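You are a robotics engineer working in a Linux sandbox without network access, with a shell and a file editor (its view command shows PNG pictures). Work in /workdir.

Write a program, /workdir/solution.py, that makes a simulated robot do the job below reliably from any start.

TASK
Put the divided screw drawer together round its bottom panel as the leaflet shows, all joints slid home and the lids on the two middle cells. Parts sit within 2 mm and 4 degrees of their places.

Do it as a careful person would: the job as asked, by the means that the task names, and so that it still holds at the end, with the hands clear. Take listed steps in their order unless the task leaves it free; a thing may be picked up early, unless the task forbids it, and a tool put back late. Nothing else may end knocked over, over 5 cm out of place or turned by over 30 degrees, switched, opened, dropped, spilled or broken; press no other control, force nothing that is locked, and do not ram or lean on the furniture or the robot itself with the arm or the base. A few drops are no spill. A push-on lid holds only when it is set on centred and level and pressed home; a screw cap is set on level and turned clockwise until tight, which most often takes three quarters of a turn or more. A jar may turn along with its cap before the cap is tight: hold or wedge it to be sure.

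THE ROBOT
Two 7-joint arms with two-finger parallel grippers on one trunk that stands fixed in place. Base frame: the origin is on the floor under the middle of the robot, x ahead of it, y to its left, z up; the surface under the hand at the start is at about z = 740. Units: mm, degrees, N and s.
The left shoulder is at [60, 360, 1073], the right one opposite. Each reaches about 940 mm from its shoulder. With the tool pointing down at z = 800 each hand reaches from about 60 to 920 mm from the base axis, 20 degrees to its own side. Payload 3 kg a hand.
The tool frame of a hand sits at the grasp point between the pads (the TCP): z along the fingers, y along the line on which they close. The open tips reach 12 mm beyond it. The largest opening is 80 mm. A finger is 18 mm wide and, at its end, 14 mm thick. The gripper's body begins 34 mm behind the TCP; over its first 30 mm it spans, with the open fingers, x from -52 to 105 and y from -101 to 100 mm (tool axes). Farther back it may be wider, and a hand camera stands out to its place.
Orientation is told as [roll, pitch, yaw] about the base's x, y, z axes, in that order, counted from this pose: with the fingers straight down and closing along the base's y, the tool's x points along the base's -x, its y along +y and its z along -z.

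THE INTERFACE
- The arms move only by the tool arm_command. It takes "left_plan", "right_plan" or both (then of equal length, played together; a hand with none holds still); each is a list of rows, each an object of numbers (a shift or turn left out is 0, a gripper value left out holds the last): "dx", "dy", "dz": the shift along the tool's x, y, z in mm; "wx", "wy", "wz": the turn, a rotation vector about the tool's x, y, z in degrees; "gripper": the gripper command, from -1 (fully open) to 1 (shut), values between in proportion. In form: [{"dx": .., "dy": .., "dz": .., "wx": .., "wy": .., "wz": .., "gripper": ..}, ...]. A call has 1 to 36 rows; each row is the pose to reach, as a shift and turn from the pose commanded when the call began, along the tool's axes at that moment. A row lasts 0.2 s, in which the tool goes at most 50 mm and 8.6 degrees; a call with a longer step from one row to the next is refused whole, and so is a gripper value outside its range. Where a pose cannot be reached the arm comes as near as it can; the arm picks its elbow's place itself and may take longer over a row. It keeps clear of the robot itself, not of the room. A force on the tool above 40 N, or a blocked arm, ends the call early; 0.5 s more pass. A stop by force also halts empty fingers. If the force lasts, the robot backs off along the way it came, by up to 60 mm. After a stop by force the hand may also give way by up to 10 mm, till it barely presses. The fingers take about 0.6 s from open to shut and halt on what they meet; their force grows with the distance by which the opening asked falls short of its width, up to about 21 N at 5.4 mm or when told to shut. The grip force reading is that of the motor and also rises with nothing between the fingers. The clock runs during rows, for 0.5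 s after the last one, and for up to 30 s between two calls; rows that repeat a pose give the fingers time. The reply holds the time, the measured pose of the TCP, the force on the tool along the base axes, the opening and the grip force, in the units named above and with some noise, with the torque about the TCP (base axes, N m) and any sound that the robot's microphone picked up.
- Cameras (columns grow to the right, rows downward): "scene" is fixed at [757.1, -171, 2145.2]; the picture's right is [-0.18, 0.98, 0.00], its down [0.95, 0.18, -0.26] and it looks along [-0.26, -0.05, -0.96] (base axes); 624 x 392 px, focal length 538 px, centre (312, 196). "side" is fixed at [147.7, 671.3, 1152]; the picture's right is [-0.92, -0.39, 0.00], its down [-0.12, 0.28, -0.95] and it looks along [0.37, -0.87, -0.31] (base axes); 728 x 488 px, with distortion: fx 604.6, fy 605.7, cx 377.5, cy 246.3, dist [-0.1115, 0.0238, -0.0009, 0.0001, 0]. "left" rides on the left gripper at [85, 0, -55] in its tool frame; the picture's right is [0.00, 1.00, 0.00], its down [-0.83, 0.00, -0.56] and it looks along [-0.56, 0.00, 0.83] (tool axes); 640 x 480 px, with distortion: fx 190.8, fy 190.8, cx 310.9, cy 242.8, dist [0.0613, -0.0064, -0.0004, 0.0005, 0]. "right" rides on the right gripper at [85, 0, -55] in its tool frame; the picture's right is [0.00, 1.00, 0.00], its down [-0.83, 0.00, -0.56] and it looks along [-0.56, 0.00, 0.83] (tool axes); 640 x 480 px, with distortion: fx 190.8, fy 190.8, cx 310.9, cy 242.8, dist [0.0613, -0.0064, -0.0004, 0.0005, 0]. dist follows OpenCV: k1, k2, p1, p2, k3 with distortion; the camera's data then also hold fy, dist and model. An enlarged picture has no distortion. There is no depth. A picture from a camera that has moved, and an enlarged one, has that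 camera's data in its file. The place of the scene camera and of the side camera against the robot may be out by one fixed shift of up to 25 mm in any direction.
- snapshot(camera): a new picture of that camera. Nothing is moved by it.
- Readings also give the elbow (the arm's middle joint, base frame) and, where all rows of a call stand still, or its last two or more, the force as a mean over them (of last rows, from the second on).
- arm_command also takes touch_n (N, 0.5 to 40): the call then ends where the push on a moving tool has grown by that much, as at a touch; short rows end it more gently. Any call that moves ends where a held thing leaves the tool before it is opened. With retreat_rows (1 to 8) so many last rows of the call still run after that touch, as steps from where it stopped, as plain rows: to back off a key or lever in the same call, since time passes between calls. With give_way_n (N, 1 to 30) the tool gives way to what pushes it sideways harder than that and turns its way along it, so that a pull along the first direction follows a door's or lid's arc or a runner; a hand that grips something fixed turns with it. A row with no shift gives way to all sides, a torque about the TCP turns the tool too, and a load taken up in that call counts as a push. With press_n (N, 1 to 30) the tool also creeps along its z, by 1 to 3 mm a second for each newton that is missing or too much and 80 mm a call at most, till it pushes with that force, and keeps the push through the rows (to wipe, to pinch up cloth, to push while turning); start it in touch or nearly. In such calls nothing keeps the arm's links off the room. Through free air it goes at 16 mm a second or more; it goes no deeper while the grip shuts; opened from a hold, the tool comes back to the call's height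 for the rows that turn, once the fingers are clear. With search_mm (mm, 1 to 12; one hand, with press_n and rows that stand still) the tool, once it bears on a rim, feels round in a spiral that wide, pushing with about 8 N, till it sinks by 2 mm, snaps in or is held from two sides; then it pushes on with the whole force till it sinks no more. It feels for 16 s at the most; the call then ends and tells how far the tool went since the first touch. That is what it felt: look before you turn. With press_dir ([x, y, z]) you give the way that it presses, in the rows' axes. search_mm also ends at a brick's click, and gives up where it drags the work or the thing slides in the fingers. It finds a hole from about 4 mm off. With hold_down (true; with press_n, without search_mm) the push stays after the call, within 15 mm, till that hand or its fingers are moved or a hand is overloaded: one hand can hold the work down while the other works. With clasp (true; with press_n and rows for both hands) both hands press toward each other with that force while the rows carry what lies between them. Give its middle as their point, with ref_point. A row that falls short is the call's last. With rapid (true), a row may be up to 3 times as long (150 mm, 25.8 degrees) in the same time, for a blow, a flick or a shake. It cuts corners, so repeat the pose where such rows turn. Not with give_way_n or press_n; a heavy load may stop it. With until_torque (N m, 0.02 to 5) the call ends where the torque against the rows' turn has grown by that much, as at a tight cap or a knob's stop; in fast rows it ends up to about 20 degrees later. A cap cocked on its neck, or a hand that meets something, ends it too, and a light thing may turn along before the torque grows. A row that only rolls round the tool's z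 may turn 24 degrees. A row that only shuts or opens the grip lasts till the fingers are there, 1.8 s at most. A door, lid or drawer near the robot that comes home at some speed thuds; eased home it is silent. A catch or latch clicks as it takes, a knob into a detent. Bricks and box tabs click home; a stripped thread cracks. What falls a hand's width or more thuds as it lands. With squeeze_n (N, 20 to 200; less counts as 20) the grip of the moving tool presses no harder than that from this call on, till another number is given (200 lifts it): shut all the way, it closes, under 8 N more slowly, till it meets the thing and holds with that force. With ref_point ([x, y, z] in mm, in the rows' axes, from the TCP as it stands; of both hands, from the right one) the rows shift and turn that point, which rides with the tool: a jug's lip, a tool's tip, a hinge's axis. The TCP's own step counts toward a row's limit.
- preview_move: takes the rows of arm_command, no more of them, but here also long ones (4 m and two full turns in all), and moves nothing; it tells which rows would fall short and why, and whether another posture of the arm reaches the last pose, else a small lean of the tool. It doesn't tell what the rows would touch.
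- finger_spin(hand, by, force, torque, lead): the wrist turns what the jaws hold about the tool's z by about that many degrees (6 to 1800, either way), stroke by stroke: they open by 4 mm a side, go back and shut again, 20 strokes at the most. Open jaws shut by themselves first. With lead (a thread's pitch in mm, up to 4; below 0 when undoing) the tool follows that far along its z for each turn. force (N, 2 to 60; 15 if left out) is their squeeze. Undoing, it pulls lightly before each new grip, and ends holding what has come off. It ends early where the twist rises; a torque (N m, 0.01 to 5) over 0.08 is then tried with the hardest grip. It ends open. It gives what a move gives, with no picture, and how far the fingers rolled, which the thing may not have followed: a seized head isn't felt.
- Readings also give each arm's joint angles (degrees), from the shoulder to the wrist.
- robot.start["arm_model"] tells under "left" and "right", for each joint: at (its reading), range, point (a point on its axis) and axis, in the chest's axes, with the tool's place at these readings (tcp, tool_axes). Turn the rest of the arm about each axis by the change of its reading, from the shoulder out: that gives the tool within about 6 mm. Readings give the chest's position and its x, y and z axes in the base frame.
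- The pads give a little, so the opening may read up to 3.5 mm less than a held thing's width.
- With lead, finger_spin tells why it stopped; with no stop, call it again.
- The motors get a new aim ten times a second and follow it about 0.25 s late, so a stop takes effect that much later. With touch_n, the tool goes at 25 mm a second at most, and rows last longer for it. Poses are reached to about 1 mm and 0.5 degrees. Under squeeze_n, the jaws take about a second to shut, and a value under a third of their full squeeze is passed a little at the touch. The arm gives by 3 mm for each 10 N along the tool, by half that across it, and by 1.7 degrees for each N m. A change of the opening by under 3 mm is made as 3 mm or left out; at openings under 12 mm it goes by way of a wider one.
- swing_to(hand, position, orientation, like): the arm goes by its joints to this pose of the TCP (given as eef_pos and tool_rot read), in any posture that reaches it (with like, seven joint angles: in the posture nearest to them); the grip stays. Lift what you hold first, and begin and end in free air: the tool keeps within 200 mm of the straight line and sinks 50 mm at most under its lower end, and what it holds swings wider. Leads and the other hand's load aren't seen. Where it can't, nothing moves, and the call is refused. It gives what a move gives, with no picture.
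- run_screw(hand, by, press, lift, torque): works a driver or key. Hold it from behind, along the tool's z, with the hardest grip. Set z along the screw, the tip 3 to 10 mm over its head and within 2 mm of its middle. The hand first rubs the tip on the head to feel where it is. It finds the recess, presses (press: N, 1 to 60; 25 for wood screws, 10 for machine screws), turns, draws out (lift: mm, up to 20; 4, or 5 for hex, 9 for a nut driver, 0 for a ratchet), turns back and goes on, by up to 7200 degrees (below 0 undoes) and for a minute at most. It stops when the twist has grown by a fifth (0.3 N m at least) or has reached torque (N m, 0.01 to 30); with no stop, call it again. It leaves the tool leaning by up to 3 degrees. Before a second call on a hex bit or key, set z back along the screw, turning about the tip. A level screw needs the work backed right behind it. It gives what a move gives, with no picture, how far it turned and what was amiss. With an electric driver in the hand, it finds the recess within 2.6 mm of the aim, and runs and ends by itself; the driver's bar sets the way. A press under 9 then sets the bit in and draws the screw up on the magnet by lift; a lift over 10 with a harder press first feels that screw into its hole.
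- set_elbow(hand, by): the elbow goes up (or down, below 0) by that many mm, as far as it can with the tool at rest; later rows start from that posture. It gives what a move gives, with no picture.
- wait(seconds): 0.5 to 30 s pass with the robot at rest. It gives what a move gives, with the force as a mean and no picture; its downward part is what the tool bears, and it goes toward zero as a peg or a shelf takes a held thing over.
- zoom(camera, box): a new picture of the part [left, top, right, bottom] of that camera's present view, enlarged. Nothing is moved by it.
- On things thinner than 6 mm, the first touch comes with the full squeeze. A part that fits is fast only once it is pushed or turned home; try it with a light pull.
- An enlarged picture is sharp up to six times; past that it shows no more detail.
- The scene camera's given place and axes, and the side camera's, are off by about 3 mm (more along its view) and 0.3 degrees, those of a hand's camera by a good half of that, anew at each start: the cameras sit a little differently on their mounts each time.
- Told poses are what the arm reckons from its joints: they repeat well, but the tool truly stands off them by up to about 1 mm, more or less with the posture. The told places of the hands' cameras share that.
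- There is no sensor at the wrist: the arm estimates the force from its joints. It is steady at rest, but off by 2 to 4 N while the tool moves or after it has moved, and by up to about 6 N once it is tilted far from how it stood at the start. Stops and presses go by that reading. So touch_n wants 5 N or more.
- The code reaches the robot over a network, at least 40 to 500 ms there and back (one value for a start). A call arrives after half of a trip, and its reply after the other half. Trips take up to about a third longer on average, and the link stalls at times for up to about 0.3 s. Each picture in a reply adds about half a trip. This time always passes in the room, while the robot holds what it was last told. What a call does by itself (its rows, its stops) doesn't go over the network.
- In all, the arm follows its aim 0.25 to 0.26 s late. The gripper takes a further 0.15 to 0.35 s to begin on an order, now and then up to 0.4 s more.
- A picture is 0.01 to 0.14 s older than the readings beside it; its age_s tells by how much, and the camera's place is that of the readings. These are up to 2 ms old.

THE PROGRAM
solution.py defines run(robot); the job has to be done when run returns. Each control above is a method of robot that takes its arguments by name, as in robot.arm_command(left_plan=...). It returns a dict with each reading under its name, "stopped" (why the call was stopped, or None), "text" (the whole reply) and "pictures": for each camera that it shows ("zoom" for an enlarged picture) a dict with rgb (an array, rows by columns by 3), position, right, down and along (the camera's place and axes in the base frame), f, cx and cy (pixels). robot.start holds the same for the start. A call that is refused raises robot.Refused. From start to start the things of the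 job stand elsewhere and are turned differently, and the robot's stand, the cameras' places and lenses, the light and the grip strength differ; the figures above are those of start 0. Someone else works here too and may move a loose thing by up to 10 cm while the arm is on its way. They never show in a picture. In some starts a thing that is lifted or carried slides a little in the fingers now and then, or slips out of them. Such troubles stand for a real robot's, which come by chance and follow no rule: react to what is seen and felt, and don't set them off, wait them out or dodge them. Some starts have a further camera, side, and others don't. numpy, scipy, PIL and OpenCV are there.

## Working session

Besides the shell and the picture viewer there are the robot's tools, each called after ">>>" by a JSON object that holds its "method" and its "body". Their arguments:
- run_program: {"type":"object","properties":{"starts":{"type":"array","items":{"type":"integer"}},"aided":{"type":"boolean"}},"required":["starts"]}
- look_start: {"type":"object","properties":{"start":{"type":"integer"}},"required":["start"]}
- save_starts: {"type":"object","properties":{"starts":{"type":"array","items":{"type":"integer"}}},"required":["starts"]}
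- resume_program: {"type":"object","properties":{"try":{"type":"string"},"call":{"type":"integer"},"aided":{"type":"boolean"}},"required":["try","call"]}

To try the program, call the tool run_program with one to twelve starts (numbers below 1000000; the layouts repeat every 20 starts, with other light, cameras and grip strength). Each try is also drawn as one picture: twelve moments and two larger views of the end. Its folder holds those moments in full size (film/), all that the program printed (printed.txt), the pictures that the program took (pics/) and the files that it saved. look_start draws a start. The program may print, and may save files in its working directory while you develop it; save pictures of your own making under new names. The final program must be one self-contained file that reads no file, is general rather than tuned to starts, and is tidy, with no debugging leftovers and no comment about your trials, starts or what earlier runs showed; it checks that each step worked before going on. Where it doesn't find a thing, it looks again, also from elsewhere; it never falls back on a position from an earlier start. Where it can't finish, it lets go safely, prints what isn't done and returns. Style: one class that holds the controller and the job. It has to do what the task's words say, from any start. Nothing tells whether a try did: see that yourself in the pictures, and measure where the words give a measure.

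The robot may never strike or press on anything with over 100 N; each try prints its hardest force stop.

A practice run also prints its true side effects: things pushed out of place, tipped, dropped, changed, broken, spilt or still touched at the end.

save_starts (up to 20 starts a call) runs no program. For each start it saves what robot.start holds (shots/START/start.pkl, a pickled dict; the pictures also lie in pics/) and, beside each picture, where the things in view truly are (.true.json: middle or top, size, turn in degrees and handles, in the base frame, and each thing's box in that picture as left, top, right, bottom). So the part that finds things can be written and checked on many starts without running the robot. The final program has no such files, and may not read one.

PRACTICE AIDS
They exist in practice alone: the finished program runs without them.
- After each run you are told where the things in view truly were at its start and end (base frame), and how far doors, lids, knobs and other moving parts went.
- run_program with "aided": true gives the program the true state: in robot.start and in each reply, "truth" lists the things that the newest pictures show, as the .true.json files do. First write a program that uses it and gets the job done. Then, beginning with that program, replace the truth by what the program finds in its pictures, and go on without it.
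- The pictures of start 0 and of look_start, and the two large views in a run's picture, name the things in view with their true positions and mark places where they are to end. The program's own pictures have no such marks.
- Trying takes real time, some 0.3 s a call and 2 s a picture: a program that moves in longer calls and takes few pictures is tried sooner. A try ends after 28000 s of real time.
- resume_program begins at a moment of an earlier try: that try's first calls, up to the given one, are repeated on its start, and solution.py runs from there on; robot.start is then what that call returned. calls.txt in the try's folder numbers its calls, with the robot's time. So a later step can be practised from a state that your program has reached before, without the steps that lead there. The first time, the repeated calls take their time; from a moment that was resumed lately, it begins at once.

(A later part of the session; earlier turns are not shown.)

```bash
cd /workdir; cat dev/src/d_job.py
```

```text
class Trouble(Exception):
    """A step did not go as planned."""


class Dropped(Trouble):
    """The part is no longer in the fingers."""


class DrawerJob:
    CRUISE = 915.0
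    SCATTER = np.array([0.45, 0.45, 0.45, 0.2, 0.2, 0.2])

    def __init__(self, robot):
        self.robot = robot
        self.tool, self.gap, self.force = {}, {}, {}
        self.read(robot.start)
        self.aim = dict(self.tool)
        self.doubt = {h: np.diag(self.SCATTER ** 2) for h in SHOULDER}
        self.lens = {h: self.view_of(h, robot.start["pictures"][h], np.eye(4)) for h in SHOULDER}
        self.mount = {h: np.eye(4) for h in SHOULDER}
        self.ground = np.full(MAP_SHAPE, TABLE, np.float32)
        self.things = []
        self.built = {}
        self.held = None

    def log(self, *words):
        pass

    # ------------------------------------------------------------ moving

    def read(self, reply):
        for h in SHOULDER:
            roll, pitch, yaw = reply[h + "_tool_rot"]
            self.tool[h] = pose(*reply[h + "_eef_pos"], yaw, pitch, roll) @ DOWN
            self.gap[h] = reply[h + "_finger_gap"]
            self.force[h] = np.array(reply[h + "_contact_force"])

    def load(self, hand):
        return np.linalg.norm(self.force[hand])

    def rows(self, hand, poses, opening=None):
        back = inv(self.aim[hand])
        rows = [dict(zip(("dx", "dy", "dz", "wx", "wy", "wz"), map(float, to_step(back @ T)))) for T in poses]
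        if opening is not None:
            rows[0]["gripper"] = float(np.clip(1 - opening / 40, -1, 1))
        return {hand + "_plan": rows}

    def follow(self, hand, planned, doubt):
        """Keeps track of the commanded pose, from which all rows count but which no reading tells."""
        carry = adjoint(inv(planned) @ self.aim[hand])
        spread = carry @ self.doubt[hand] @ carry.T + np.diag((doubt * self.SCATTER) ** 2)
        scatter = self.SCATTER * max(self.load(hand) - 4, 1)
        gain = spread @ inv(spread + np.diag(scatter ** 2))
        miss = to_step(inv(planned) @ self.tool[hand])
        self.aim[hand], self.doubt[hand] = planned @ to_pose(gain @ miss), spread - gain @ spread
        self.log("miss", miss)

    def play(self, hand, poses, opening=None, **options):
        """Runs the tool through the poses and tells whether a touch ended that early."""
        for first in range(0, len(poses), 36):
            part, start = poses[first:first + 36], self.aim[hand]
            reply = self.robot.arm_command(**self.rows(hand, part, opening), **options)
            self.read(reply)
            stop, end = reply["stopped"] or "", part[-1].copy()
            touched = "on the row's line" in stop
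            if touched:
                way = unit((end - start)[:3, 3])
                end[:3, 3] = start[:3, 3] + way * (way @ (self.tool[hand] - start)[:3, 3])
            if touched or "press_n" in options:
                self.follow(hand, end, np.array([1, 1, 2 if touched else 8, 0.3, 0.3, 0.3]))
            elif stop or (np.linalg.norm((end - self.tool[hand])[:3, 3]) > 9 and self.load(hand) < 10):
                stop = stop or "the arm does not reach that far"
                self.aim[hand] = self.tool[hand]
                self.follow(hand, self.tool[hand], 3)
            else:
                self.follow(hand, end, 0.1)
            if self.held and self.held.hand == hand and opening is None and self.gap[hand] < 2:
                raise Dropped("a part slipped out of the fingers")
            if stop and "touch_n" not in options:
                raise Trouble(stop)
            if stop:
                return True
        return False

    def move(self, hand, target, opening=None, shift=35.0, **options):
        return self.play(hand, straight(hand, self.aim[hand], target, shift, 7.5), opening, **options)

    def shift(self, hand, by, pace, **options):
        return self.move(hand, pose(*by) @ self.aim[hand], shift=pace, **options)

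    def grip(self, hand, opening):
        self.play(hand, [self.aim[hand]] * 2, opening)

    def rise(self, hand, z, opening=None):
        if self.aim[hand][2, 3] < z - 1:
            self.move(hand, raised(self.aim[hand], z - self.aim[hand][2, 3]), opening, 20.0)

    def travel(self, hand, target, opening=None):
        """Goes up, over and down to the target, with the other hand out of the way."""
        self.park(OTHER[hand])
        self.rise(hand, self.CRUISE)
        self.move(hand, raised(target, max(self.CRUISE - target[2, 3], 0)), opening)
        if target[2, 3] < self.CRUISE:
            self.move(hand, target, shift=20.0)

    def reaches(self, hand, tools):
        """Whether the arm can visit these poses one after the other."""
        self.park(OTHER[hand])
        poses = [self.aim[hand]]
        for T in tools:
            over = raised(T, max(self.CRUISE - T[2, 3], 0))
            poses += straight(hand, poses[-1], over, 150.0, 30.0) + [T, over]
        return not self.robot.preview_move(**self.rows(hand, poses[1:37])).get(hand + " hand would fall short")

    def park(self, hand):
        if np.linalg.norm((self.aim[hand] - PARK[hand])[:3, 3]) > 20:
            self.rise(hand, 980.0)
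            self.move(hand, PARK[hand], shift=45.0)

    # ------------------------------------------------------------ looking

    def view_of(self, hand, picture, mount):
        view = make_view(picture, hand, self.tool[hand], self.gap[hand])
        view.camera = view.told @ mount
        return view

    def look(self, hand, points=None):
        """A picture from the hand's camera, enlarged to the points if any are given."""
        if points is None:
            return self.view_of(hand, self.robot.snapshot(camera=hand)["pictures"][hand], self.mount[hand])
        lens = self.lens[hand]
        size = np.array(lens.image.shape[1::-1], float)
        uv = np.clip(project(lens, apply(lens.tool @ inv(self.tool[hand]), points)), 0, size * (1, 0.85))
        span = size * np.clip((1.06 * np.ptp(uv, axis=0) + 12) / size, 1 / 6, 1).max()
        corner = np.clip((uv.min(0) + uv.max(0) - span) / 2, 0, size - span)
        reply = self.robot.zoom(camera=hand, box=[float(v) for v in (*corner, *(corner + span))])
        return self.view_of(hand, reply["pictures"]["zoom"], self.mount[hand])

    def others(self, *things):
        return [t for t in self.things if not any(t is u for u in things)]

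    def refit(self, views, things, least=0.5, **options):
        """Moves the things, as one, to where the pictures show them, if they do."""
        result = fit(views, things, self.others(*things), **options)
        self.log("fit", [t.kind for t in things], result)
        if result.support >= least:
            for t in things:
                t.T = result.motion @ t.T
        return result.support >= least

    def survey(self):
        """Looks over the whole mat and finds the panel, the stands with their boards and the lids."""
        views = []
        for hand, spots in (("left", ((420, 240), (560, 20))), ("right", ((560, -260), (420, -520)))):
            for x, y in spots:
                self.travel(hand, pose(x, y, 1080) @ DOWN, 80)
                views.append(self.look(hand))
        return views

    def calibrate(self, hand):
        """Finds how the hand's camera truly sits, from pictures of the panel at several turns of the wrist."""
        panel = self.built["panel"]
        x, y = within_reach(hand, panel.T[:2, 3])
        middle = bearing(hand, pose(x, y))
        views = []
        for turn, aside, z in ((-80, 0, 930), (0, -110, 960), (0, 110, 960), (80, 0, 930), (0, 0, self.CRUISE)):
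            self.travel(hand, pose(x, y, z, middle) @ pose(0, aside, 0, turn) @ DOWN, 80)
            views.append(self.look(hand, apply(panel.T, 1.05 * panel.shape.corners)))
        result = fit_mount(views, panel, self.others(panel))
        self.log("mount", hand, result, to_step(result.mount))
        self.mount[hand], panel.T = result.mount, result.T

    def look_at_drawer(self, hand):
        """Measures each built part in two pictures from above, and gives its ends' errors against its place."""
        parts, views = list(self.built.values()), []
        middle = pose(*self.frame()[:2, 3], 960, yaw_of(self.frame()))
        middle = min((middle @ pose(yaw=k) for k in range(0, 360, 90)), key=lambda T: abs(wrist_turn(hand, T @ DOWN)))
        for x, y in ((5, -55), (85, 55)):
            tool = middle @ pose(x, y) @ DOWN
            tool[:2, 3] = within_reach(hand, tool[:2, 3])
            self.travel(hand, tool, 80)
            views.append(self.look(hand, np.concatenate([apply(t.T, 1.04 * t.shape.corners[1::2]) for t in parts])))
        self.refit(views, parts, window=(3, 3, 0, 0, 0, 1.5))
        for name, t in reversed(self.built.items()):
            free = 0 if name == "panel" else 1
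            self.refit(views, [t], sigma=(1, 1, free, 0, free / 2, 0.7), window=(1.5, 1.5, 0, 0, 0, 1))
        errors = {name: end_errors(t, self.frame() @ PLACES[name]) for name, t in self.built.items()}
        for name, t in self.built.items():
            self.log("   ", name, errors[name].ravel())
            t.T = levelled(t.T, TABLE + 3 + PLACES[name][2, 3])
        return errors

    def frame(self):
        """The drawer's frame: the panel's, or the middle of the walls once they hide its edges."""
        if "back" not in self.built:
            return self.built["panel"].T
        panel = self.built["panel"].T
        steps = [to_step(inv(panel) @ self.built[name].T @ inv(PLACES[name])) for name in WALLS]
        return levelled(panel @ to_pose(np.mean(steps, 0)), TABLE + 3)

    # ------------------------------------------------------------ picking up

    def choose_carry(self, part, place):
        options = carries(part.kind, part.T, place, height_map(self.ground, self.others(part)))
        return next((option for option in options[:10] if self.reaches(option.hand, option.tools)), None)

    def pick(self, hand, part, grip):
        opening = THICKNESS[part.kind] + 16
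        over = raised(part.T @ inv(grip), 125)
        if part.kind != "lid":
            over = over @ pose(part.shape.half[0] - 112 + grip[0, 3])
            over[:2, 3] = within_reach(hand, over[:2, 3], 0)
        self.travel(hand, over, opening)
        view = self.look(hand, apply(part.T, part.shape.corners[1::2] + np.sign(part.shape.corners[1::2]) * (6, 6, 0)))
        if not self.refit([view], [part], window=(5, 5, 0, 0, 0, 2.5)):
            raise Trouble("the part is not where it was")
        self.move(hand, raised(part.T @ inv(grip), 45), shift=25.0)
        if self.move(hand, part.T @ inv(grip), shift=5.0, touch_n=12):
            raise Trouble("the fingers met something on their way down")
        self.grip(hand, 0)
        if abs(self.gap[hand] - THICKNESS[part.kind] + 0.5) > 3:
            raise Trouble("the fingers did not close on the part")
        self.hold(hand, part, grip)
        self.shift(hand, (0, 0, 24), 6.0)

    def hold(self, hand, part, grip):
        """Notes how the part sits in the fingers, which have centred it and, if it is a board, squared it."""
        off = to_step(inv(self.tool[hand]) @ part.T @ inv(grip))
        off[[1] if part.kind == "lid" else [1, 3, 5]] = 0
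        self.held = Record(hand=hand, part=part, grip=to_pose(off) @ grip, meant=grip)

    def close_look(self, window=(3, 0, 4, 0, 3, 0)):
        """Measures how the part sits in the fingers; the pictures also show what lies below it."""
        held = self.held
        hand, part, tool = held.hand, held.part, self.tool[held.hand]
        part.T = tool @ held.grip
        if part.kind == "lid":
            spans = [((45, -36, 20), (-20, 36, 10))]
        else:
            spans = [((99, 0, -6), (40, 0, -6)), ((60, 0, -6), (-90, 0, -6))]
        views = [self.look(hand, apply(tool, span)) for span in spans]
        sigma = (3, 0.7, 3, 1, 1, 2) if part.kind == "lid" else (3, 0.7, 3, 0, 2, 0.4)
        if not self.refit(views, [part], sigma=sigma, window=window, frame=tool, top_only=False):
            raise Trouble("the part in the fingers is not seen")
        held.grip = inv(tool) @ part.T
        self.log("in hand", to_step(held.grip @ inv(held.meant)))
        return views

    # ------------------------------------------------------------ fitting

    def misfit(self, place):
        """Where the held part's two lower corners are, seen from where they should be."""
        return end_errors(thing(self.held.part.kind, self.tool[self.held.hand] @ self.held.grip), place)

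    def height(self, place):
        """How far above its place the held part is where the fingers have it."""
        return self.tool[self.held.hand][2, 3] - apply(place @ inv(self.held.grip), (0, 0, 0))[2]

    def align(self, place, slack, along=3.0):
        """Brings the held part to the place. The arm ends each approach a little off, so it approaches anew
        until the readings are good: first in turn, then in position. Along the part the slack is wider."""
        hand, length = self.held.hand, 2 * self.held.part.shape.half[0]
        nudge = np.zeros(4)

        def goal(away):
            x, y, z, yaw = nudge + away
            return place @ pose(x, y, z, yaw) @ inv(self.held.grip)

        self.move(hand, goal(np.zeros(4)), shift=4.0)
        for attempt in range(12):
            a, b = self.misfit(place)
            if abs(b[1] - a[1]) < slack * (1 + attempt / 8):
                break
            nudge[3] -= np.degrees((b[1] - a[1]) / length) / (attempt + 3)
            self.play(hand, [goal(np.array([0, 0, 0, (-1) ** attempt * (1.2 + 0.17 * attempt)]))] * 2
                      + [goal(np.zeros(4))])
        for attempt in range(16):
            off = self.misfit(place).mean(0)
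            if np.hypot(off[0] / along, off[1]) < 0.6 * slack * (1 + attempt / 8):
                break
            nudge[:2] -= off[:2] / (attempt + 3)
            away = goal(np.zeros(4))
            away[:2, 3] += (2.3 + 0.13 * attempt) * (-1) ** np.array([attempt, attempt // 2])
            self.play(hand, [away] * 2 + [goal(np.zeros(4))])
        self.log("aligned", self.misfit(place).ravel())

    def sight(self, step, rough=False):
        """Measures the held part and the drawer below it, and gives the part's place in its joints."""
        views = self.close_look((8, 0, 8, 0, 5, 0)) if rough else self.close_look()
        if step.kind == "lid":
            views = [self.look(self.held.hand, apply(self.frame(), list(product((-85, 85), (-60, 60), (55,)))))]
        parts = list(self.built.values())
        heights = [t.T[2, 3] for t in parts]
        self.refit(views, parts, sigma=(2, 2, 0.5, 0, 0, 1), window=(3, 3, 0, 0, 0, 1.5) if rough else (0,) * 6)
        for name in () if rough else sorted({name for name, _, _ in step.joints}):
            self.refit(views, [self.built[name]], sigma=(0.15, 0.15, 0, 0, 0, 0.07))
        for t, z in zip(parts, heights):
            t.T = levelled(t.T, z)
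        target, strain = joint_target(step, self.built)
        self.log("target", target, "strain", strain)
        return target

    def enter(self, step, turn):
        """Starts the held part into its joints, and gives its place."""
        hand, (first, last) = self.held.hand, ENTRY[step.kind]
        turned = pose(yaw=turn)
        self.travel(hand, raised(joint_target(step, self.built)[0] @ turned, first + 22) @ inv(self.held.grip))
        target = self.sight(step, rough=True)
        for x, y, yaw in TRIES[step.kind]:
            self.move(hand, raised(target @ turned, first + 4) @ inv(self.held.grip), shift=10.0)
            target = self.sight(step)
            start = target @ pose(*BIAS.get(step.name, (0, 0))) @ pose(x, y, 0, yaw) @ turned
            self.align(raised(start, first + 2.5), 0.2 if step.kind in ("short", "long") else 0.3,
                       3.0 if step.kind in ("short", "long") else 1.0 if step.kind == "lid" else 1.2)
            if step.kind == "front":
                return target @ turned
            self.shift(hand, (0, 0, last - 4.5 - self.misfit(start)[:, 2].mean()), 1.5, touch_n=14)
            self.close_look()
            self.log("ENTRY", step.name, self.misfit(target @ turned).ravel() - (0, 0, last, 0, 0, last))
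            if self.misfit(start)[:, 2].max() < last - 1.5:
                return target @ turned
            self.shift(hand, (0, 0, first + 4 - self.misfit(start)[:, 2].min()), 4.0)
        raise Trouble("it does not go into its joints")

    def slide_home(self, step, place):
        """Lowers the started part until it stands. A wall's foot has to pass the edge of the panel."""
        hand = self.held.hand
        outward = -place[:3, 1]
        for attempt in range(5):
            if step.name in WALLS:
                self.shift(hand, (0, 0, 9 - self.misfit(place)[:, 2].min()), 5.0, touch_n=14)
                inward = self.misfit(self.built["panel"].T @ step.place)[:, 1].max()
                self.log("inward", inward)
                if inward > 0.1 - 0.7 * attempt:
                    self.shift(hand, outward * (1.0 if attempt else inward + 0.5), 1.0)
            elif attempt:
                self.shift(hand, (0, 0, 3), 2.0)
            self.shift(hand, (0, 0, -5 - self.height(place)), 2.5, touch_n=10 + 2 * attempt)
            if step.kind not in ("short", "long") or self.height(place) > 1.8:
                self.close_look()
            self.log("DOWN", step.name, self.misfit(place).ravel(), self.height(place))
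            if self.height(place) < 1.8:
                return
        raise Trouble("it does not slide home")

    def draw_up(self, place):
        """Slides the standing wall in the fingers to the place."""
        hand = self.held.hand
        self.shift(hand, (0, 0, 1.2 + (self.tool[hand] - self.aim[hand])[2, 3]), 2.0)
        for _ in range(3):
            off = place[:3, :2] @ self.misfit(place).mean(0)[:2]
            if np.abs(off).max() < 0.55:
                break
            self.shift(hand, -off, 1.0)
        self.shift(hand, (0, 0, -1.2), 2.0)
        self.log("DRAWN", self.misfit(place).ravel())

    def let_go(self):
        hand, part = self.held.hand, self.held.part
        part.T, self.held = self.tool[hand] @ self.held.grip, None
        self.grip(hand, THICKNESS[part.kind] + 10)
        self.shift(hand, (0, 0, 40), 10.0)

    def do_step(self, step):
        self.log("=====", step.name)
        part = next(t for t in self.others(*self.built.values()) if t.kind == step.kind)
        carry = self.choose_carry(part, joint_target(step, self.built)[0])
        if not carry:
            raise Trouble("no hand reaches both the part and its place")
        hand, grip, turn = carry.hand, carry.grip, carry.turn
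        self.pick(hand, part, grip)
        place = self.enter(step, turn)
        self.slide_home(step, place)
        if step.name in WALLS:
            owner = "panel" if step.name == "front" else "front"
            self.draw_up(self.built[owner].T @ inv(PLACES[owner]) @ step.place)
        self.let_go()
        part.T = levelled(part.T @ pose(yaw=-turn), place[2, 3])
        self.built[step.name] = part
        self.look_at_drawer(hand)
```

```bash
cd /workdir; cat solution.py; cat dev/harness.py; cat dev/dbg.py; cat dev/mock.py; cat dev/key.sh dev/fin.sh dev/brief.sh dev/layouts.py; ls runs runs/018*
```

```text
import sys; sys.path.insert(0,'/workdir/dev')
from harness import *
def run(robot):
    j=Dev(robot)
    j.park('left'); j.park('right'); j.robot.snapshot(camera='scene')
    j.things=truth_things(j.truth); P=j.built['panel']=[t for t in j.things if t.kind=='panel'][0]
    for h in ('left','right'):
        j.calibrate(h); j.log(j.built['panel'].T)
    try:
        for step in STEPS: j.do_step(step)
    except Trouble as e:
        print(step.name,e); j.log('TROUBLE',e); return
    j.park('left'); j.park('right')
import sys,pickle,time; sys.path.insert(0,'/workdir/dev')
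from dbg import *
class Spy:
    def __init__(s,robot,job): s._r=robot; s._j=job; s.start=robot.start; s.Refused=robot.Refused; s.n=0
    def __getattr__(s,name):
        f=getattr(s._r,name)
        def call(**k):
            r=f(**k); s.n+=1; j=s._j
            if r.get('truth'): j.truth=r['truth']
            if 'left_eef_pos' in r:
                h='left' if 'left_plan' in k else 'right' if 'right_plan' in k else k.get('hand','right')
                j.out('   #%d %s %s t%.0f'%(s.n,name[:5],h[0],r['clock']),r[h+'_eef_pos'],r[h+'_tool_rot'],'F',r[h+'_contact_force'],'T',r[h+'_ft_torque'],'g',r[h+'_finger_gap'],{a:b for a,b in k.items() if 'plan' not in a and a!='hand'} or '',(r['stopped'] or '')[:100],r.get('heard',''),'' if r['text'].startswith(('clock','stopped')) else r['text'].split('clock')[0][:300])
                j.last=r
            return r
        return call
class Dev(DrawerJob):
    def __init__(s,robot):
        s.f=open('log.txt','w'); s.truth=robot.start.get('truth'); s.nv=0
        DrawerJob.__init__(s,Spy(robot,s))
    def out(s,*a): print(*a,file=s.f,flush=True)
    def log(s,*a):
        w=[]
        for x in a:
            if isinstance(x,Record) and hasattr(x,'support'): w.append('sup %.2f n%d step %s sd %s'%(x.support,x.seen,x.step,x.spread))
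            elif isinstance(x,np.ndarray) and x.shape==(4,4): w.append(fmt(x))
            elif isinstance(x,float): w.append('%.2f'%x)
            else: w.append(x)
        s.out(*w)
    def look(s,hand,points=None):
        v=DrawerJob.look(s,hand,points); n=s.robot.n
        d=dict(vars(v)); d['image']=None
        pickle.dump((d,[(t.kind,t.T) for t in s.things],s.truth,None if not s.held else (s.held.hand,s.held.part.kind,s.held.grip)),open('v%03d.pkl'%n,'wb'))
        s.out('   #%d view %s f%.0f'%(n,hand,v.f))
        return v
import numpy as np, cv2, pickle, json, sys
sys.path.insert(0,'/workdir/dev')
import job as J
from job import *
KIND={'drawer bottom panel':'panel','walnut drawer front':'front','drawer back':'back','dovetailed drawer side':'side','short divider':'short','long divider':'long','walnut cell lid':'lid','four-slot stand':'stand4','five-slot stand':'stand5'}
def truth_things(tr):
    return [thing(KIND[t['name']],pose(*t['centre'],t['yaw'])) for t in tr if t['name'] in KIND]
def tool_of(r,h):
    a=r[h+'_tool_rot']; return pose(*r[h+'_eef_pos'],a[2],a[1],a[0])@DOWN
def start_views(s):
    st=pickle.load(open(f'/workdir/shots/{s}/start.pkl','rb'))
    return [make_view(st['pictures'][h],h,tool_of(st,h),80) for h in ('left','right')]
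def overlay(view,things,others=(),k=2,top_only=True,gamma=.7,crop=None):
    im=(255*(np.clip(view.image,0,255)/255)**gamma).astype(np.uint8)
    im=cv2.resize(im,None,fx=k,fy=k,interpolation=cv2.INTER_CUBIC)[...,::-1].copy()
    e=trace([view],things,others,2,top_only) if things else None
    if e is not None:
        w=np.hypot(.7*e.step,.15); t=(e.strength*np.exp(-.5*(e.offset/w[:,None])**2)).sum(1)
        for (u,v),g in zip((project(view,e.points)+.5)*k,t):
            cv2.circle(im,(int(u*16-8),int(v*16-8)),8,(255,255,0) if g>.08 else (0,0,255),-1,cv2.LINE_AA,4)
    return im
def sheet(ims,cols,out,w=None):
    if w: ims=[cv2.resize(i,(w,w*i.shape[0]//i.shape[1]),interpolation=cv2.INTER_AREA) for i in ims]
    H=max(i.shape[0] for i in ims); W=max(i.shape[1] for i in ims)
    S=np.zeros((H*((len(ims)+cols-1)//cols),W*cols,3),np.uint8)
    for n,i in enumerate(ims): S[n//cols*H:n//cols*H+i.shape[0],n%cols*W:n%cols*W+i.shape[1]]=i if i.ndim==3 else i[...,None]
    cv2.imwrite(out,S)
def fmt(T): return '(%.2f %.2f %.2f | y%.2f p%.2f r%.2f)'%(*T[:3,3],*Rotation.from_matrix(T[:3,:3]).as_euler('xyz',degrees=True)[::-1])
np.set_printoptions(precision=2,suppress=True,linewidth=200)
import glob
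def load_view(run,n):
    from PIL import Image
    d,things,tr,held=pickle.load(open(f'{run}/v{n:03d}.pkl','rb'))
    f=[f for f,m in pic_index(run) if np.allclose(m['position'],d['told'][:3,3],atol=1e-3) and abs(m['f']-d['f'])<1e-3 and abs(m['cy']-.5-d['centre'][1])<1e-3 and int(f.split('/')[-1].split('_')[0])>=n][0]
    v=Record(**d); v.image=cv2.GaussianBlur(np.asarray(Image.open(f).convert('RGB'),np.float32),(0,0),.8)
    v.things=[thing(k,T) for k,T in things]; v.truth=tr; v.held=held; v.n=n
    return v
def view_numbers(run): return sorted(int(f.split('/v')[-1][:-4]) for f in glob.glob(f'{run}/v*.pkl'))

import functools
@functools.lru_cache(None)
def pic_index(run): return [(f,json.load(open(f[:-3]+'json'))) for f in sorted(glob.glob(f'{run}/pics/*.png'),key=lambda f:int(f.split('/')[-1].split('_')[0]))]
"""kinematic stand-in for flow tests (no physics)"""
from dbg import *
from layouts import truth
NAME={v:k for k,v in KIND.items()}
COL={'panel':(215,195,150),'front':(95,60,45),'long':(120,70,50),'lid':(90,55,40),'stand4':(130,90,55),'stand5':(130,90,55)}
def ribs(x,cuts,y,z):
    e=[-x]+[c+k*w/2 for c,w in sorted(cuts) for k in (-1,1)]+[x]
    return [np.array([(a,y[0],z[0]),(b,y[1],z[1])],float) for a,b in zip(e[::2],e[1::2])]
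so=[(-109,9),(109,9)]; da=[(x,6.8) for x in (-53,0,53)]; two=[(-26.5,6.8),(26.5,6.8)]; Z=(-35.9,35.9); Y=(-2.88,2.88)
DRAW={'front':ribs(127,[],(-7.9,.7),Z)+ribs(127,so,(.7,4.6),Z)+ribs(127,so+da,(4.6,7.9),Z),'side':ribs(76,[],(-5.9,2.6),Z)+ribs(76,two,(2.6,5.9),Z)+ribs(83,[],(-4,4),(-27,33)),
 'short':ribs(79.3,[],Y,(-23,0))+ribs(79.3,two,Y,(0,22.9)),'long':ribs(105.8,[],Y,(0,22.9))+ribs(105.8,da,Y,(-23,0))}
DRAW['back']=DRAW['front']
class Refused(Exception): pass
class Mock:
    Refused=Refused
    def __init__(s,layout,drops=None):
        tr=truth(layout); s.W=truth_things(tr); s.rng=np.random.default_rng(layout); s.drops=drops or {}; s.picks=0
        for k in RACKS:
            st=[t for t in s.W if t.kind==k]
            if not st:
                b=[t for t in s.W if t.kind=='front'][0]; st=[thing(k,levelled(b.T@pose(0,-29),752))]; s.W+=st
            G=[thing(t.kind,levelled(st[0].T,0)@t.T) for t in rack(k)]
            s.W=[t for t in s.W if t.kind not in [g.kind for g in G]]+G
        for t in s.W:
            if t.kind=='lid': t.T[2,3]=752.5
        s.extra=[(pose(*t['centre'][:2],740,t['yaw']+90)@pose(-96,0,0,0,27),np.array([(0,-210,0),(3,210,297.)])) for t in tr if 'leaflet' in t['name']]
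        st=pickle.load(open(f'/workdir/shots/{layout}/start.pkl','rb')); s.lens=st['pictures']
        s.cmd={h:tool_of(st,h) for h in SHOULDER}; s.tool=dict(s.cmd); s.gap={h:80. for h in SHOULDER}; s.held={}; s.t=0; s.warned=set()
        s.start=s.reply(); s.start['pictures']={h:s.picture(h) for h in SHOULDER}
    def warn(s,*a):
        if a[:3] not in s.warned: s.warned.add(a[:3]); print('MOCK',int(s.t),*a)
    def reply(s,stop=None):
        r=dict(stopped=stop,text='clock',clock=s.t,truth=[dict(name=NAME[t.kind],centre=t.T[:3,3].round(),yaw=round(yaw_of(t.T))) for t in s.W])
        for h,T in s.tool.items():
            r.update({h+'_eef_pos':list(T[:3,3].round(1)),h+'_tool_rot':list(Rotation.from_matrix((T@DOWN)[:3,:3]).as_euler('xyz',degrees=True).round(1)),h+'_finger_gap':s.gap[h],h+'_contact_force':[0,0,0],h+'_ft_torque':[0,0,0],h+'_joint angles':[0]*7})
        return r
    def ok(s,h,T): return 262<stretch(h,T)<803 and abs(wrist_turn(h,T))<164
    def preview_move(s,**k):
        h='left' if 'left_plan' in k else 'right'; assert len(k[h+'_plan'])<=36
        return {h+' hand would fall short':None if all(s.ok(h,s.cmd[h]@to_pose([r.get(a,0) for a in ('dx','dy','dz','wx','wy','wz')])) for r in k[h+'_plan']) else 'row'}
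    def floor(s,t):
        low=apply(t.T,t.shape.corners)[:,2].min(); P=[u for u in s.W if u.kind=='panel'][0]; z=740
        if (np.abs(apply(inv(P.T),t.T[:3,3])[:2])<(100,70)).all(): z=785 if t.kind=='lid' and low>780 else 746
        elif any(u.kind in RACKS and (np.abs(apply(inv(u.T),t.T[:3,3]))<u.shape.half+(0,0,60)).all() for u in s.W): z=748
        return low-z
    def arm_command(s,touch_n=None,**k):
        stop=None
        for h in SHOULDER:
            rows=k.get(h+'_plan')
            if not rows: continue
            assert 1<=len(rows)<=36; C=s.cmd[h]; poses=[C@to_pose([r.get(a,0) for a in ('dx','dy','dz','wx','wy','wz')]) for r in rows]
            for a,b in zip([C]+poses,poses):
                d=to_step(inv(a)@b)
                if np.linalg.norm(d[:3])>50 or np.linalg.norm(d[3:])>8.6: raise Refused('row too long %s'%d)
            for r,T in zip(rows,poses):
                s.t+=.2
                if 'gripper' in r: s.fingers(h,40*(1-r['gripper']))
                if not s.ok(h,T): s.warn('reach',h,int(s.t/5),int(stretch(h,T)),int(wrist_turn(h,T)))
                old=s.cmd[h]; s.cmd[h]=T
                if h in s.held:
                    t,g=s.held[h]; t.T=T@g; f=s.floor(t)
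                    if f<-1 and len(s.held)==1 and tilt_of(t.T)<10:
                        t.T=raised(t.T,-f); s.cmd[h]=raised(T,-f)
                        if touch_n: stop="touch; commanded pose now lies on the row's line"; break
                        if f<-3: s.warn('pressed',h,t.kind,f)
                    if s.picks in s.drops and T[2,3]>900:
                        t.T=s.drops.pop(s.picks)(s,t); del s.held[h]; s.gap[h]=0; stop='the held thing left the tool'; break
                pts=apply(T,hand_points(s.gap[h]))
                for t in s.W:
                    if any(t is u for u,_ in s.held.values()): continue
                    q=apply(inv(t.T),pts)
                    if any(((q>lo+.5)&(q<hi-.5)).all(1).any() for lo,hi in t.shape.solids):
                        if t.kind=='panel' and abs(T[2,3]-old[2,3])<.5: t.T=levelled(T@inv(old)@t.T,743)
                        elif touch_n: stop="touch; commanded pose now lies on the row's line"
                        else: s.warn('hit',h,t.kind,T[:3,3])
                if pts[:,2].min()<740: s.warn('table',h,int(s.t/5))
                if any(((q>b[0])&(q<b[1]+(80,0,0))).all(1).any() for E,b in s.extra for q in [apply(inv(E),pts)]): s.warn('leaflet',h,int(s.t/5))
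                if stop: break
            s.tool[h]=s.cmd[h]@to_pose(s.rng.normal(size=6)*[.1,.1,.1,.03,.03,.03])
        s.t+=.8
        return s.reply(stop)
    def fingers(s,h,g):
        if h in s.held:
            if g>s.gap[h]+2: s.held.pop(h); s.gap[h]=g
            return
        for t in s.W if g<s.gap[h] else ():
            q=apply(inv(t.T)@s.cmd[h],[(0,y,z) for y in (-3,0,3) for z in (0,6,10)]); lo,hi=t.shape.solids[-1 if t.kind=='lid' else 0]
            if ((q>lo)&(q<hi)).all(1).any():
                s.gap[h]=13 if t.kind=='lid' else (hi-lo)@np.abs((inv(t.T)@s.cmd[h])[:3,1]).round(1); s.held[h]=(t,inv(s.cmd[h])@t.T); s.picks+=1; return
        s.gap[h]=g
    def picture(s,h,box=None):
        L=s.lens[h]; d=np.array([-.56,0,.83]); d/=np.linalg.norm(d); C=np.eye(4); C[:3]=np.c_[(0,1,0),np.cross(d,(0,1,0)),d,(85,0,-55)]; C=s.tool[h]@C
        f,cx,cy=L['f'],L['cx'],L['cy']
        if box: k=640/(box[2]-box[0]); f,cx,cy=f*k,(cx-box[0])*k,(cy-box[1])*k
        u,v=np.meshgrid(np.arange(640,dtype='f4')+.5,np.arange(480,dtype='f4')+.5); ray=(np.dstack([(u-cx)/f,(v-cy)/f,1+0*u])@C[:3,:3].T).astype('f4'); eye=C[:3,3]
        depth=np.where(ray[...,2]<-1e-3,(740-eye[2])/np.minimum(ray[...,2],-1e-3),1e5); p=eye+ray*depth[...,None]
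        im=np.where(((p[...,0]>250)&(p[...,0]<1000)&(p[...,1]>-850)&(p[...,1]<450))[...,None],(55,100,70),(70,68,66)).astype('f4')
        for (T,(lo,hi)),col in [((t.T,b),COL.get(t.kind,(200,170,120))) for t in s.W for b in DRAW.get(t.kind,t.shape.solids)]+[(e,(235,235,230)) for e in s.extra]:
            q=apply(inv(C)@T,list(product(*zip(lo,hi)))); sl=np.s_[:,:]
            if q[:,2].min()>1: w=np.clip(q[:,:2]/q[:,2:]*f+(cx,cy),0,1e4).astype(int); sl=np.s_[w[:,1].min():w[:,1].max()+1,w[:,0].min():w[:,0].max()+1]
            elif q[:,2].max()<1: continue
            r=ray[sl]@T[:3,:3].astype('f4')+1e-9; o=apply(inv(T),eye); a,b=(lo-o).astype('f4')/r,(hi-o).astype('f4')/r; n=np.minimum(a,b); e=n.max(2); hit=(e<np.maximum(a,b).min(2))&(e>0)&(e<depth[sl])
            depth[sl][hit]=e[hit]; im[sl][hit]=np.outer((.6+.08*np.arange(3)+.3*np.abs(T[2,:3]))[n.argmax(2)[hit]],col)*(1+.002*(T[2,3]-760))
        return dict(rgb=np.clip(im,0,255).astype('u1'),position=eye,right=C[:3,0],down=C[:3,1],along=C[:3,2],f=f,cx=cx,cy=cy)
    def snapshot(s,camera): return dict(pictures={camera:s.picture(camera)} if camera in SHOULDER else {},truth=s.reply()['truth'])
    def zoom(s,camera,box):
        assert 0<=box[0]<box[2]<=640.01 and 0<=box[1]<box[3]<=480.01,box
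        return dict(pictures={'zoom':s.picture(camera,box)})
    def report(s):
        P=[t for t in s.W if t.kind=='panel'][0].T; F=[t for t in s.W if t.kind=='front'][0].T
        if apply(inv(P),F[:3,3])[1]>0: P=P@pose(yaw=180)
        print('MOCK end t=%d'%s.t,np.array([min(np.linalg.norm((P@st.place-t.T)[:3,3]) for t in s.W if t.kind==st.kind) for st in STEPS]).round(1))
if __name__=='__main__':
    import os,runpy,time; os.makedirs('/tmp/mock%s'%sys.argv[1],exist_ok=True); os.chdir('/tmp/mock%s'%sys.argv[1])
    for a in sys.argv[1:]:
        t0=time.time(); m=Mock(int(a)); print('layout',a); runpy.run_path('/workdir/solution.py')['run'](m); m.report(); print('%.0f s'%(time.time()-t0))
#!/bin/bash
# key lines of a log
grep -E "^(=====|ENTRY|DOWN|DRAWN|TROUBLE|inward|NOTE|aligned)|strain" $1/log.txt | sed -E 's/target \([^)]*\) //; s/ +/ /g; s/-0\. /0 /g; s/ 0\. / 0 /g' | awk '/^=====/{printf "\n%s:",$0;next}{printf " %s;",$0}' | sed -E 's/===== //; s/(ENTRY|DOWN) [a-z 0-9]+\[/\1 [/g; s/strain 0.00;//g'; echo
#!/bin/bash
# last measurement of the drawer
tac $1/log.txt | grep -m1 -B12 -E "^     ?panel" | tac | grep -E "^    " | sed -E 's/ +/ /g; s/short divider /s/; s/long divider /l/; s/ side//; s/\[ /[/; s/ \]/]/' | tr -d '\n'; echo
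#!/bin/bash
# brief log: drop moves without stops
grep -vE "^   #[0-9]+ view" $1/log.txt | sed -E 's/ T \[[^]]*\]//; s/: the force on the tool changed.*/ TOUCH/; s/ sd \[.*//; s/ +/ /g; s/-0\. /0 /g; s/ 0\. / 0 /g' | cut -c1-190
from lib import *
import glob
def truth(s):
    T={}
    for f in glob.glob(f'/workdir/shots/{s}/pics/*.true.json'):
        for t in json.load(open(f))['things']: T[(t['name'],tuple(t['centre']))]=t
    return list(T.values())
if __name__=='__main__':
  W=np.full((4*400,5*480,3),255,np.uint8)
  for s in range(20):
    im=np.full((400,480,3),255,np.uint8)
    def px(P): P=np.atleast_2d(P); return np.c_[(450-P[:,1])*.38,(1100-P[:,0])*.38].round().astype(np.int32)
    def box(c,sz,yaw,col):
        P=np.array([[1,1,0],[1,-1,0],[-1,-1,0],[-1,1,0]])*np.r_[sz[:2],0]/2@rz(yaw).T+c
        cv2.polylines(im,[px(P)],True,col,1,cv2.LINE_AA)
    for t in truth(s):
        box(t['centre'],t['size'],t['yaw'],(0,0,0))
        if 'panel' in t['name']: box(t['centre'],[254,185],t['yaw'],(0,0,255))
    for y,col in ((360,(255,0,0)),(-360,(0,160,0))):
        cv2.circle(im,tuple(px([60,y])[0].tolist()),int(800*.38),col,1,cv2.LINE_AA)
    cv2.putText(im,str(s),(5,20),0,.7,(0,0,0)); cv2.rectangle(im,(0,0),(479,399),(128,128,128))
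    W[s//5*400:s//5*400+400,s%5*480:s%5*480+480]=im
  cv2.imwrite('../pics/a.png',W)
runs:
002_start0
003_start0
004_start0
005_start0
006_start0
007_start0
007_start1
007_start2
008_start0
009_start20
009_start21
009_start22
009_start23
009_start24
009_start25
009_start26
009_start27
009_start28
009_start29
009_start30
009_start31
010_start18
010_start5
010_start7
011_start18
011_start5
011_start7
012_start9
013_start18
013_start5
013_start7
013_start9
014_start5
015_start15
016_start15
017_start18
017_start19
017_start5
017_start7
018_start18
018_start5

runs/018_start18:
calls.txt
film
film.png
log.txt
pics
printed.txt
solution.py
v005.pkl
v007.pkl
v009.pkl
v011.pkl
v013.pkl
v017.pkl
v019.pkl
v021.pkl
v023.pkl
v025.pkl
v028.pkl
v036.pkl
v037.pkl
v039.pkl
v040.pkl
v047.pkl
v048.pkl
v056.pkl
v058.pkl
v063.pkl
v071.pkl
v072.pkl
v074.pkl
v075.pkl
v080.pkl
v081.pkl
v084.pkl
v085.pkl
v093.pkl
v095.pkl
v100.pkl
v108.pkl
v109.pkl
v111.pkl
v112.pkl
v120.pkl
v121.pkl
v124.pkl
v125.pkl
v130.pkl
v131.pkl
v135.pkl
v136.pkl
v144.pkl
v146.pkl
v149.pkl
v157.pkl
v158.pkl
v160.pkl
v161.pkl
v171.pkl
v172.pkl
v175.pkl
v176.pkl
v184.pkl
v186.pkl
v192.pkl
v200.pkl
v201.pkl
v203.pkl
v204.pkl
v207.pkl
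v208.pkl
v214.pkl
v216.pkl
v220.pkl
v228.pkl
v229.pkl
v231.pkl
v232.pkl
v241.pkl
v242.pkl
v244.pkl
v245.pkl
v248.pkl
v249.pkl
v252.pkl
v253.pkl
v256.pkl
v257.pkl
v260.pkl
v261.pkl

runs/018_start5:
calls.txt
film
film.png
log.txt
pics
printed.txt
solution.py
v005.pkl
v007.pkl
v009.pkl
v011.pkl
v013.pkl
v017.pkl
v019.pkl
v021.pkl
v023.pkl
v025.pkl
v028.pkl
v036.pkl
v037.pkl
v039.pkl
v040.pkl
v046.pkl
v047.pkl
v056.pkl
v058.pkl
v063.pkl
v071.pkl
v072.pkl
v074.pkl
v075.pkl
v081.pkl
v082.pkl
v085.pkl
v086.pkl
v094.pkl
v096.pkl
v101.pkl
v109.pkl
v110.pkl
v112.pkl
v113.pkl
v119.pkl
v120.pkl
v124.pkl
v125.pkl
v133.pkl
v135.pkl
v138.pkl
v146.pkl
v147.pkl
v149.pkl
v150.pkl
v156.pkl
v157.pkl
v160.pkl
v161.pkl
v169.pkl
v171.pkl
v177.pkl
v185.pkl
v186.pkl
v188.pkl
v189.pkl
v196.pkl
v197.pkl
v203.pkl
v205.pkl
v209.pkl
v217.pkl
v218.pkl
v220.pkl
v221.pkl
v233.pkl
v234.pkl
v240.pkl
v242.pkl
v248.pkl
v256.pkl
v257.pkl
v259.pkl
v260.pkl
v271.pkl
v272.pkl
v278.pkl
v280.pkl
v284.pkl
v292.pkl
v293.pkl
v295.pkl
v296.pkl
v303.pkl
v304.pkl
v310.pkl
v312.pkl
v316.pkl
v324.pkl
v325.pkl
v327.pkl
v328.pkl
v339.pkl
v340.pkl
v346.pkl
v348.pkl
v352.pkl
```

```bash
cd /workdir; dev/key.sh runs/018_start18 | tail -20; tail -40 runs/018_start18/log.txt | cut -c1-260
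```

```text
front:   aligned [-0.07 0.12 -0.03 -0.07 0.09 0.01]; inward -0.48; DOWN [-0.78 -1.15 0.08 -0.79 -0.71 0 ] 0.04; DRAWN [-0.54 -0.17 -0.02 -0.55 0.71 -0.1 ];
left side:   aligned [ 0.04 -0.13 0.21 0.04 0 -0.13]; ENTRY [-0.83 -1.2 -4.48 -0.83 -0.54 -4.33]; inward -0.50; DOWN [-1.98 -0.63 -0.14 -1.98 -0.13 -0.21] -0.18; DRAWN [ 0.1 -0.37 -0.04 0.09 0.12 -0.11];
right side:   aligned [ 0.18 -0.16 -0.19 0.18 -0.11 -0.6 ]; ENTRY [-2.7 -0.3 1.4 -2.91 0.1 -6.88];  aligned [-0.01 0.01 -0.25 -0.01 -0.01 -0.33]; ENTRY [ 0.26 -0.14 -4.05 0.26 -0.09 -4.6 ]; inward 0.11; DOWN [ 1.81 0.37 -0.34 1.81 0.79 -0.07] -0.22; DRAWN [-0.06 0.43 -0.44 -0.07 0.84 -0.17];
back: strain 0.04; strain 0.04; aligned [-0.16 -0.2 -0.32 -0.16 -0.21 -0.56]; ENTRY [ 0.11 -0.18 -4. 0.11 -0.61 -4.48]; inward -0.87; DOWN [ 0.35 0.19 0.17 0.35 -0.2 -0.01] 0.08; DRAWN [0.17 0.26 0.27 0.17 0.19 0.09];
short divider 1: strain 0.15; strain 0.16; aligned [-0.33 -0.06 -0.86 -0.33 -0.01 -0.71]; ENTRY [-0.05 0.01 -3.58 -0.05 0.17 -3.32]; DOWN [0 0.22 -0.48 0 0.37 -0.22] -0.36;
short divider 2: strain 0.04; strain 0.12; aligned [ 0.01 -0.02 -0.42 0 -0.16 -0.23]; ENTRY [-2.38 -0.8 -5.98 -2.43 -0.95 -1.83]; DOWN [ -9.64 -0.23 59.29 -10.42 -2.74 43.79] 51.62; DOWN [-8.73 -0.2 59.55 -9.61 -2.89 43.01] 51.41; DOWN [-9.02 -0.76 59.68 -9.92 -2.93 42.98] 51.46; DOWN [-8.7 -0.6 59.51 -9.59 -2.81 42.84] 51.35; DOWN [ -9.17 -0.58 66.19 -12.45 -2.66 34.15] 50.41; TROUBLE it does not slide home;
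fit ['short'] sup 0.59 n307 step [ 2.71 -0.57 -6.6  -0.    7.29  0.87] sd [0.23 0.07 0.18 0.   0.27 0.07]
in hand [ 7.29 -1.73 -5.04  0.06  2.49  1.66]
DOWN short divider 2 [ -9.64  -0.23  59.29 -10.42  -2.74  43.79] 51.62
   #246 arm_c l t358 [532.3, -140.4, 836.0] [0.2, 3.1, -23.1] F [-0.8, 2.2, 0.0] T [-0.19, -0.11, 0.16] g 5.3    
miss [-0.64  0.13 -0.13 -0.14 -0.14  0.03]
   #247 arm_c l t360 [532.3, -140.8, 833.1] [0.2, 3.2, -23.1] F [0.6, 1.7, 2.1] T [-0.26, 0.0, 0.13] g 5.3 {'touch_n': 12} stopped in row 5 (left hand): the force on the tool changed by as much as was asked; the commanded p  
miss [-0.58 -0.28 -0.03 -0.12 -0.02  0.03]
   #248 view left f326
   #249 view left f444
fit ['short'] sup 0.58 n314 step [-0.5   0.1   0.44 -0.    0.28  0.06] sd [0.24 0.07 0.21 0.   0.27 0.07]
in hand [ 6.76 -1.62 -4.64  0.07  2.77  1.72]
DOWN short divider 2 [-8.73 -0.2  59.55 -9.61 -2.89 43.01] 51.41
   #250 arm_c l t362 [531.8, -140.5, 835.9] [0.2, 3.1, -23.1] F [0.1, 1.4, 0.4] T [-0.32, -0.02, 0.06] g 5.3    
miss [ 0.32 -0.04  0.23 -0.09 -0.11  0.02]
   #251 arm_c l t364 [531.9, -140.9, 833.2] [0.2, 3.1, -23.1] F [1.1, 1.5, 1.3] T [-0.14, 0.11, 0.06] g 5.3 {'touch_n': 14} stopped in row 5 (left hand): the force on the tool changed by as much as was asked; the commanded p  
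miss [-0.04 -0.35 -0.   -0.08 -0.09  0.02]
   #252 view left f326
   #253 view left f444
fit ['short'] sup 0.58 n318 step [-0.06 -0.05  0.04  0.    0.16 -0.19] sd [0.26 0.07 0.21 0.   0.29 0.07]
in hand [ 6.69 -1.69 -4.61  0.07  2.92  1.53]
DOWN short divider 2 [-9.02 -0.76 59.68 -9.92 -2.93 42.98] 51.46
   #254 arm_c l t366 [531.7, -140.0, 835.8] [0.2, 3.1, -23.1] F [0.2, 1.2, 0.5] T [-0.3, 0.02, 0.02] g 5.3    
miss [ 0.5   0.6   0.43 -0.06 -0.07  0.01]
   #255 arm_c l t368 [532.0, -140.4, 833.2] [0.2, 3.1, -23.1] F [-0.2, 1.0, 3.2] T [-0.05, -0.06, 0.19] g 5.3 {'touch_n': 16} stopped in row 6 (left hand): the force on the tool changed by as much as was asked; the commanded p  
miss [-0.11  0.13 -0.01 -0.05 -0.06  0.01]
   #256 view left f326
   #257 view left f444
fit ['short'] sup 0.59 n310 step [-0.44 -0.37  0.13 -0.   -0.01  0.01] sd [0.25 0.07 0.21 0.   0.29 0.07]
in hand [ 6.25 -2.06 -4.48  0.07  2.91  1.55]
DOWN short divider 2 [-8.7  -0.6  59.51 -9.59 -2.81 42.84] 51.35
   #258 arm_c l t369 [531.8, -140.7, 835.5] [0.2, 3.1, -23.1] F [-0.2, 1.7, 0.1] T [-0.19, -0.05, 0.1] g 5.3    
miss [-0.02 -0.3   0.7  -0.04 -0.05  0.01]
   #259 arm_c l t372 [532.3, -140.3, 828.9] [0.1, 2.8, -23.0] F [-0.7, 0.5, 0.0] T [-0.1, -0.09, 0.07] g 5.6 {'touch_n': 18} stopped in row 9 (left hand): the force on the tool changed by as much as was asked; the commanded p  
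miss [-0.29  0.37 -0.01  0.07 -0.34 -0.09]
   #260 view left f326
   #261 view left f444
fit ['short'] sup 0.50 n321 step [-1.46 -0.03 -3.17 -0.    5.92  0.05] sd [0.33 0.08 0.25 0.   0.34 0.07]
in hand [ 4.3  -2.08 -8.27  0.15  8.83  1.59]
DOWN short divider 2 [ -9.17  -0.58  66.19 -12.45  -2.66  34.15] 50.41
TROUBLE it does not slide home
```

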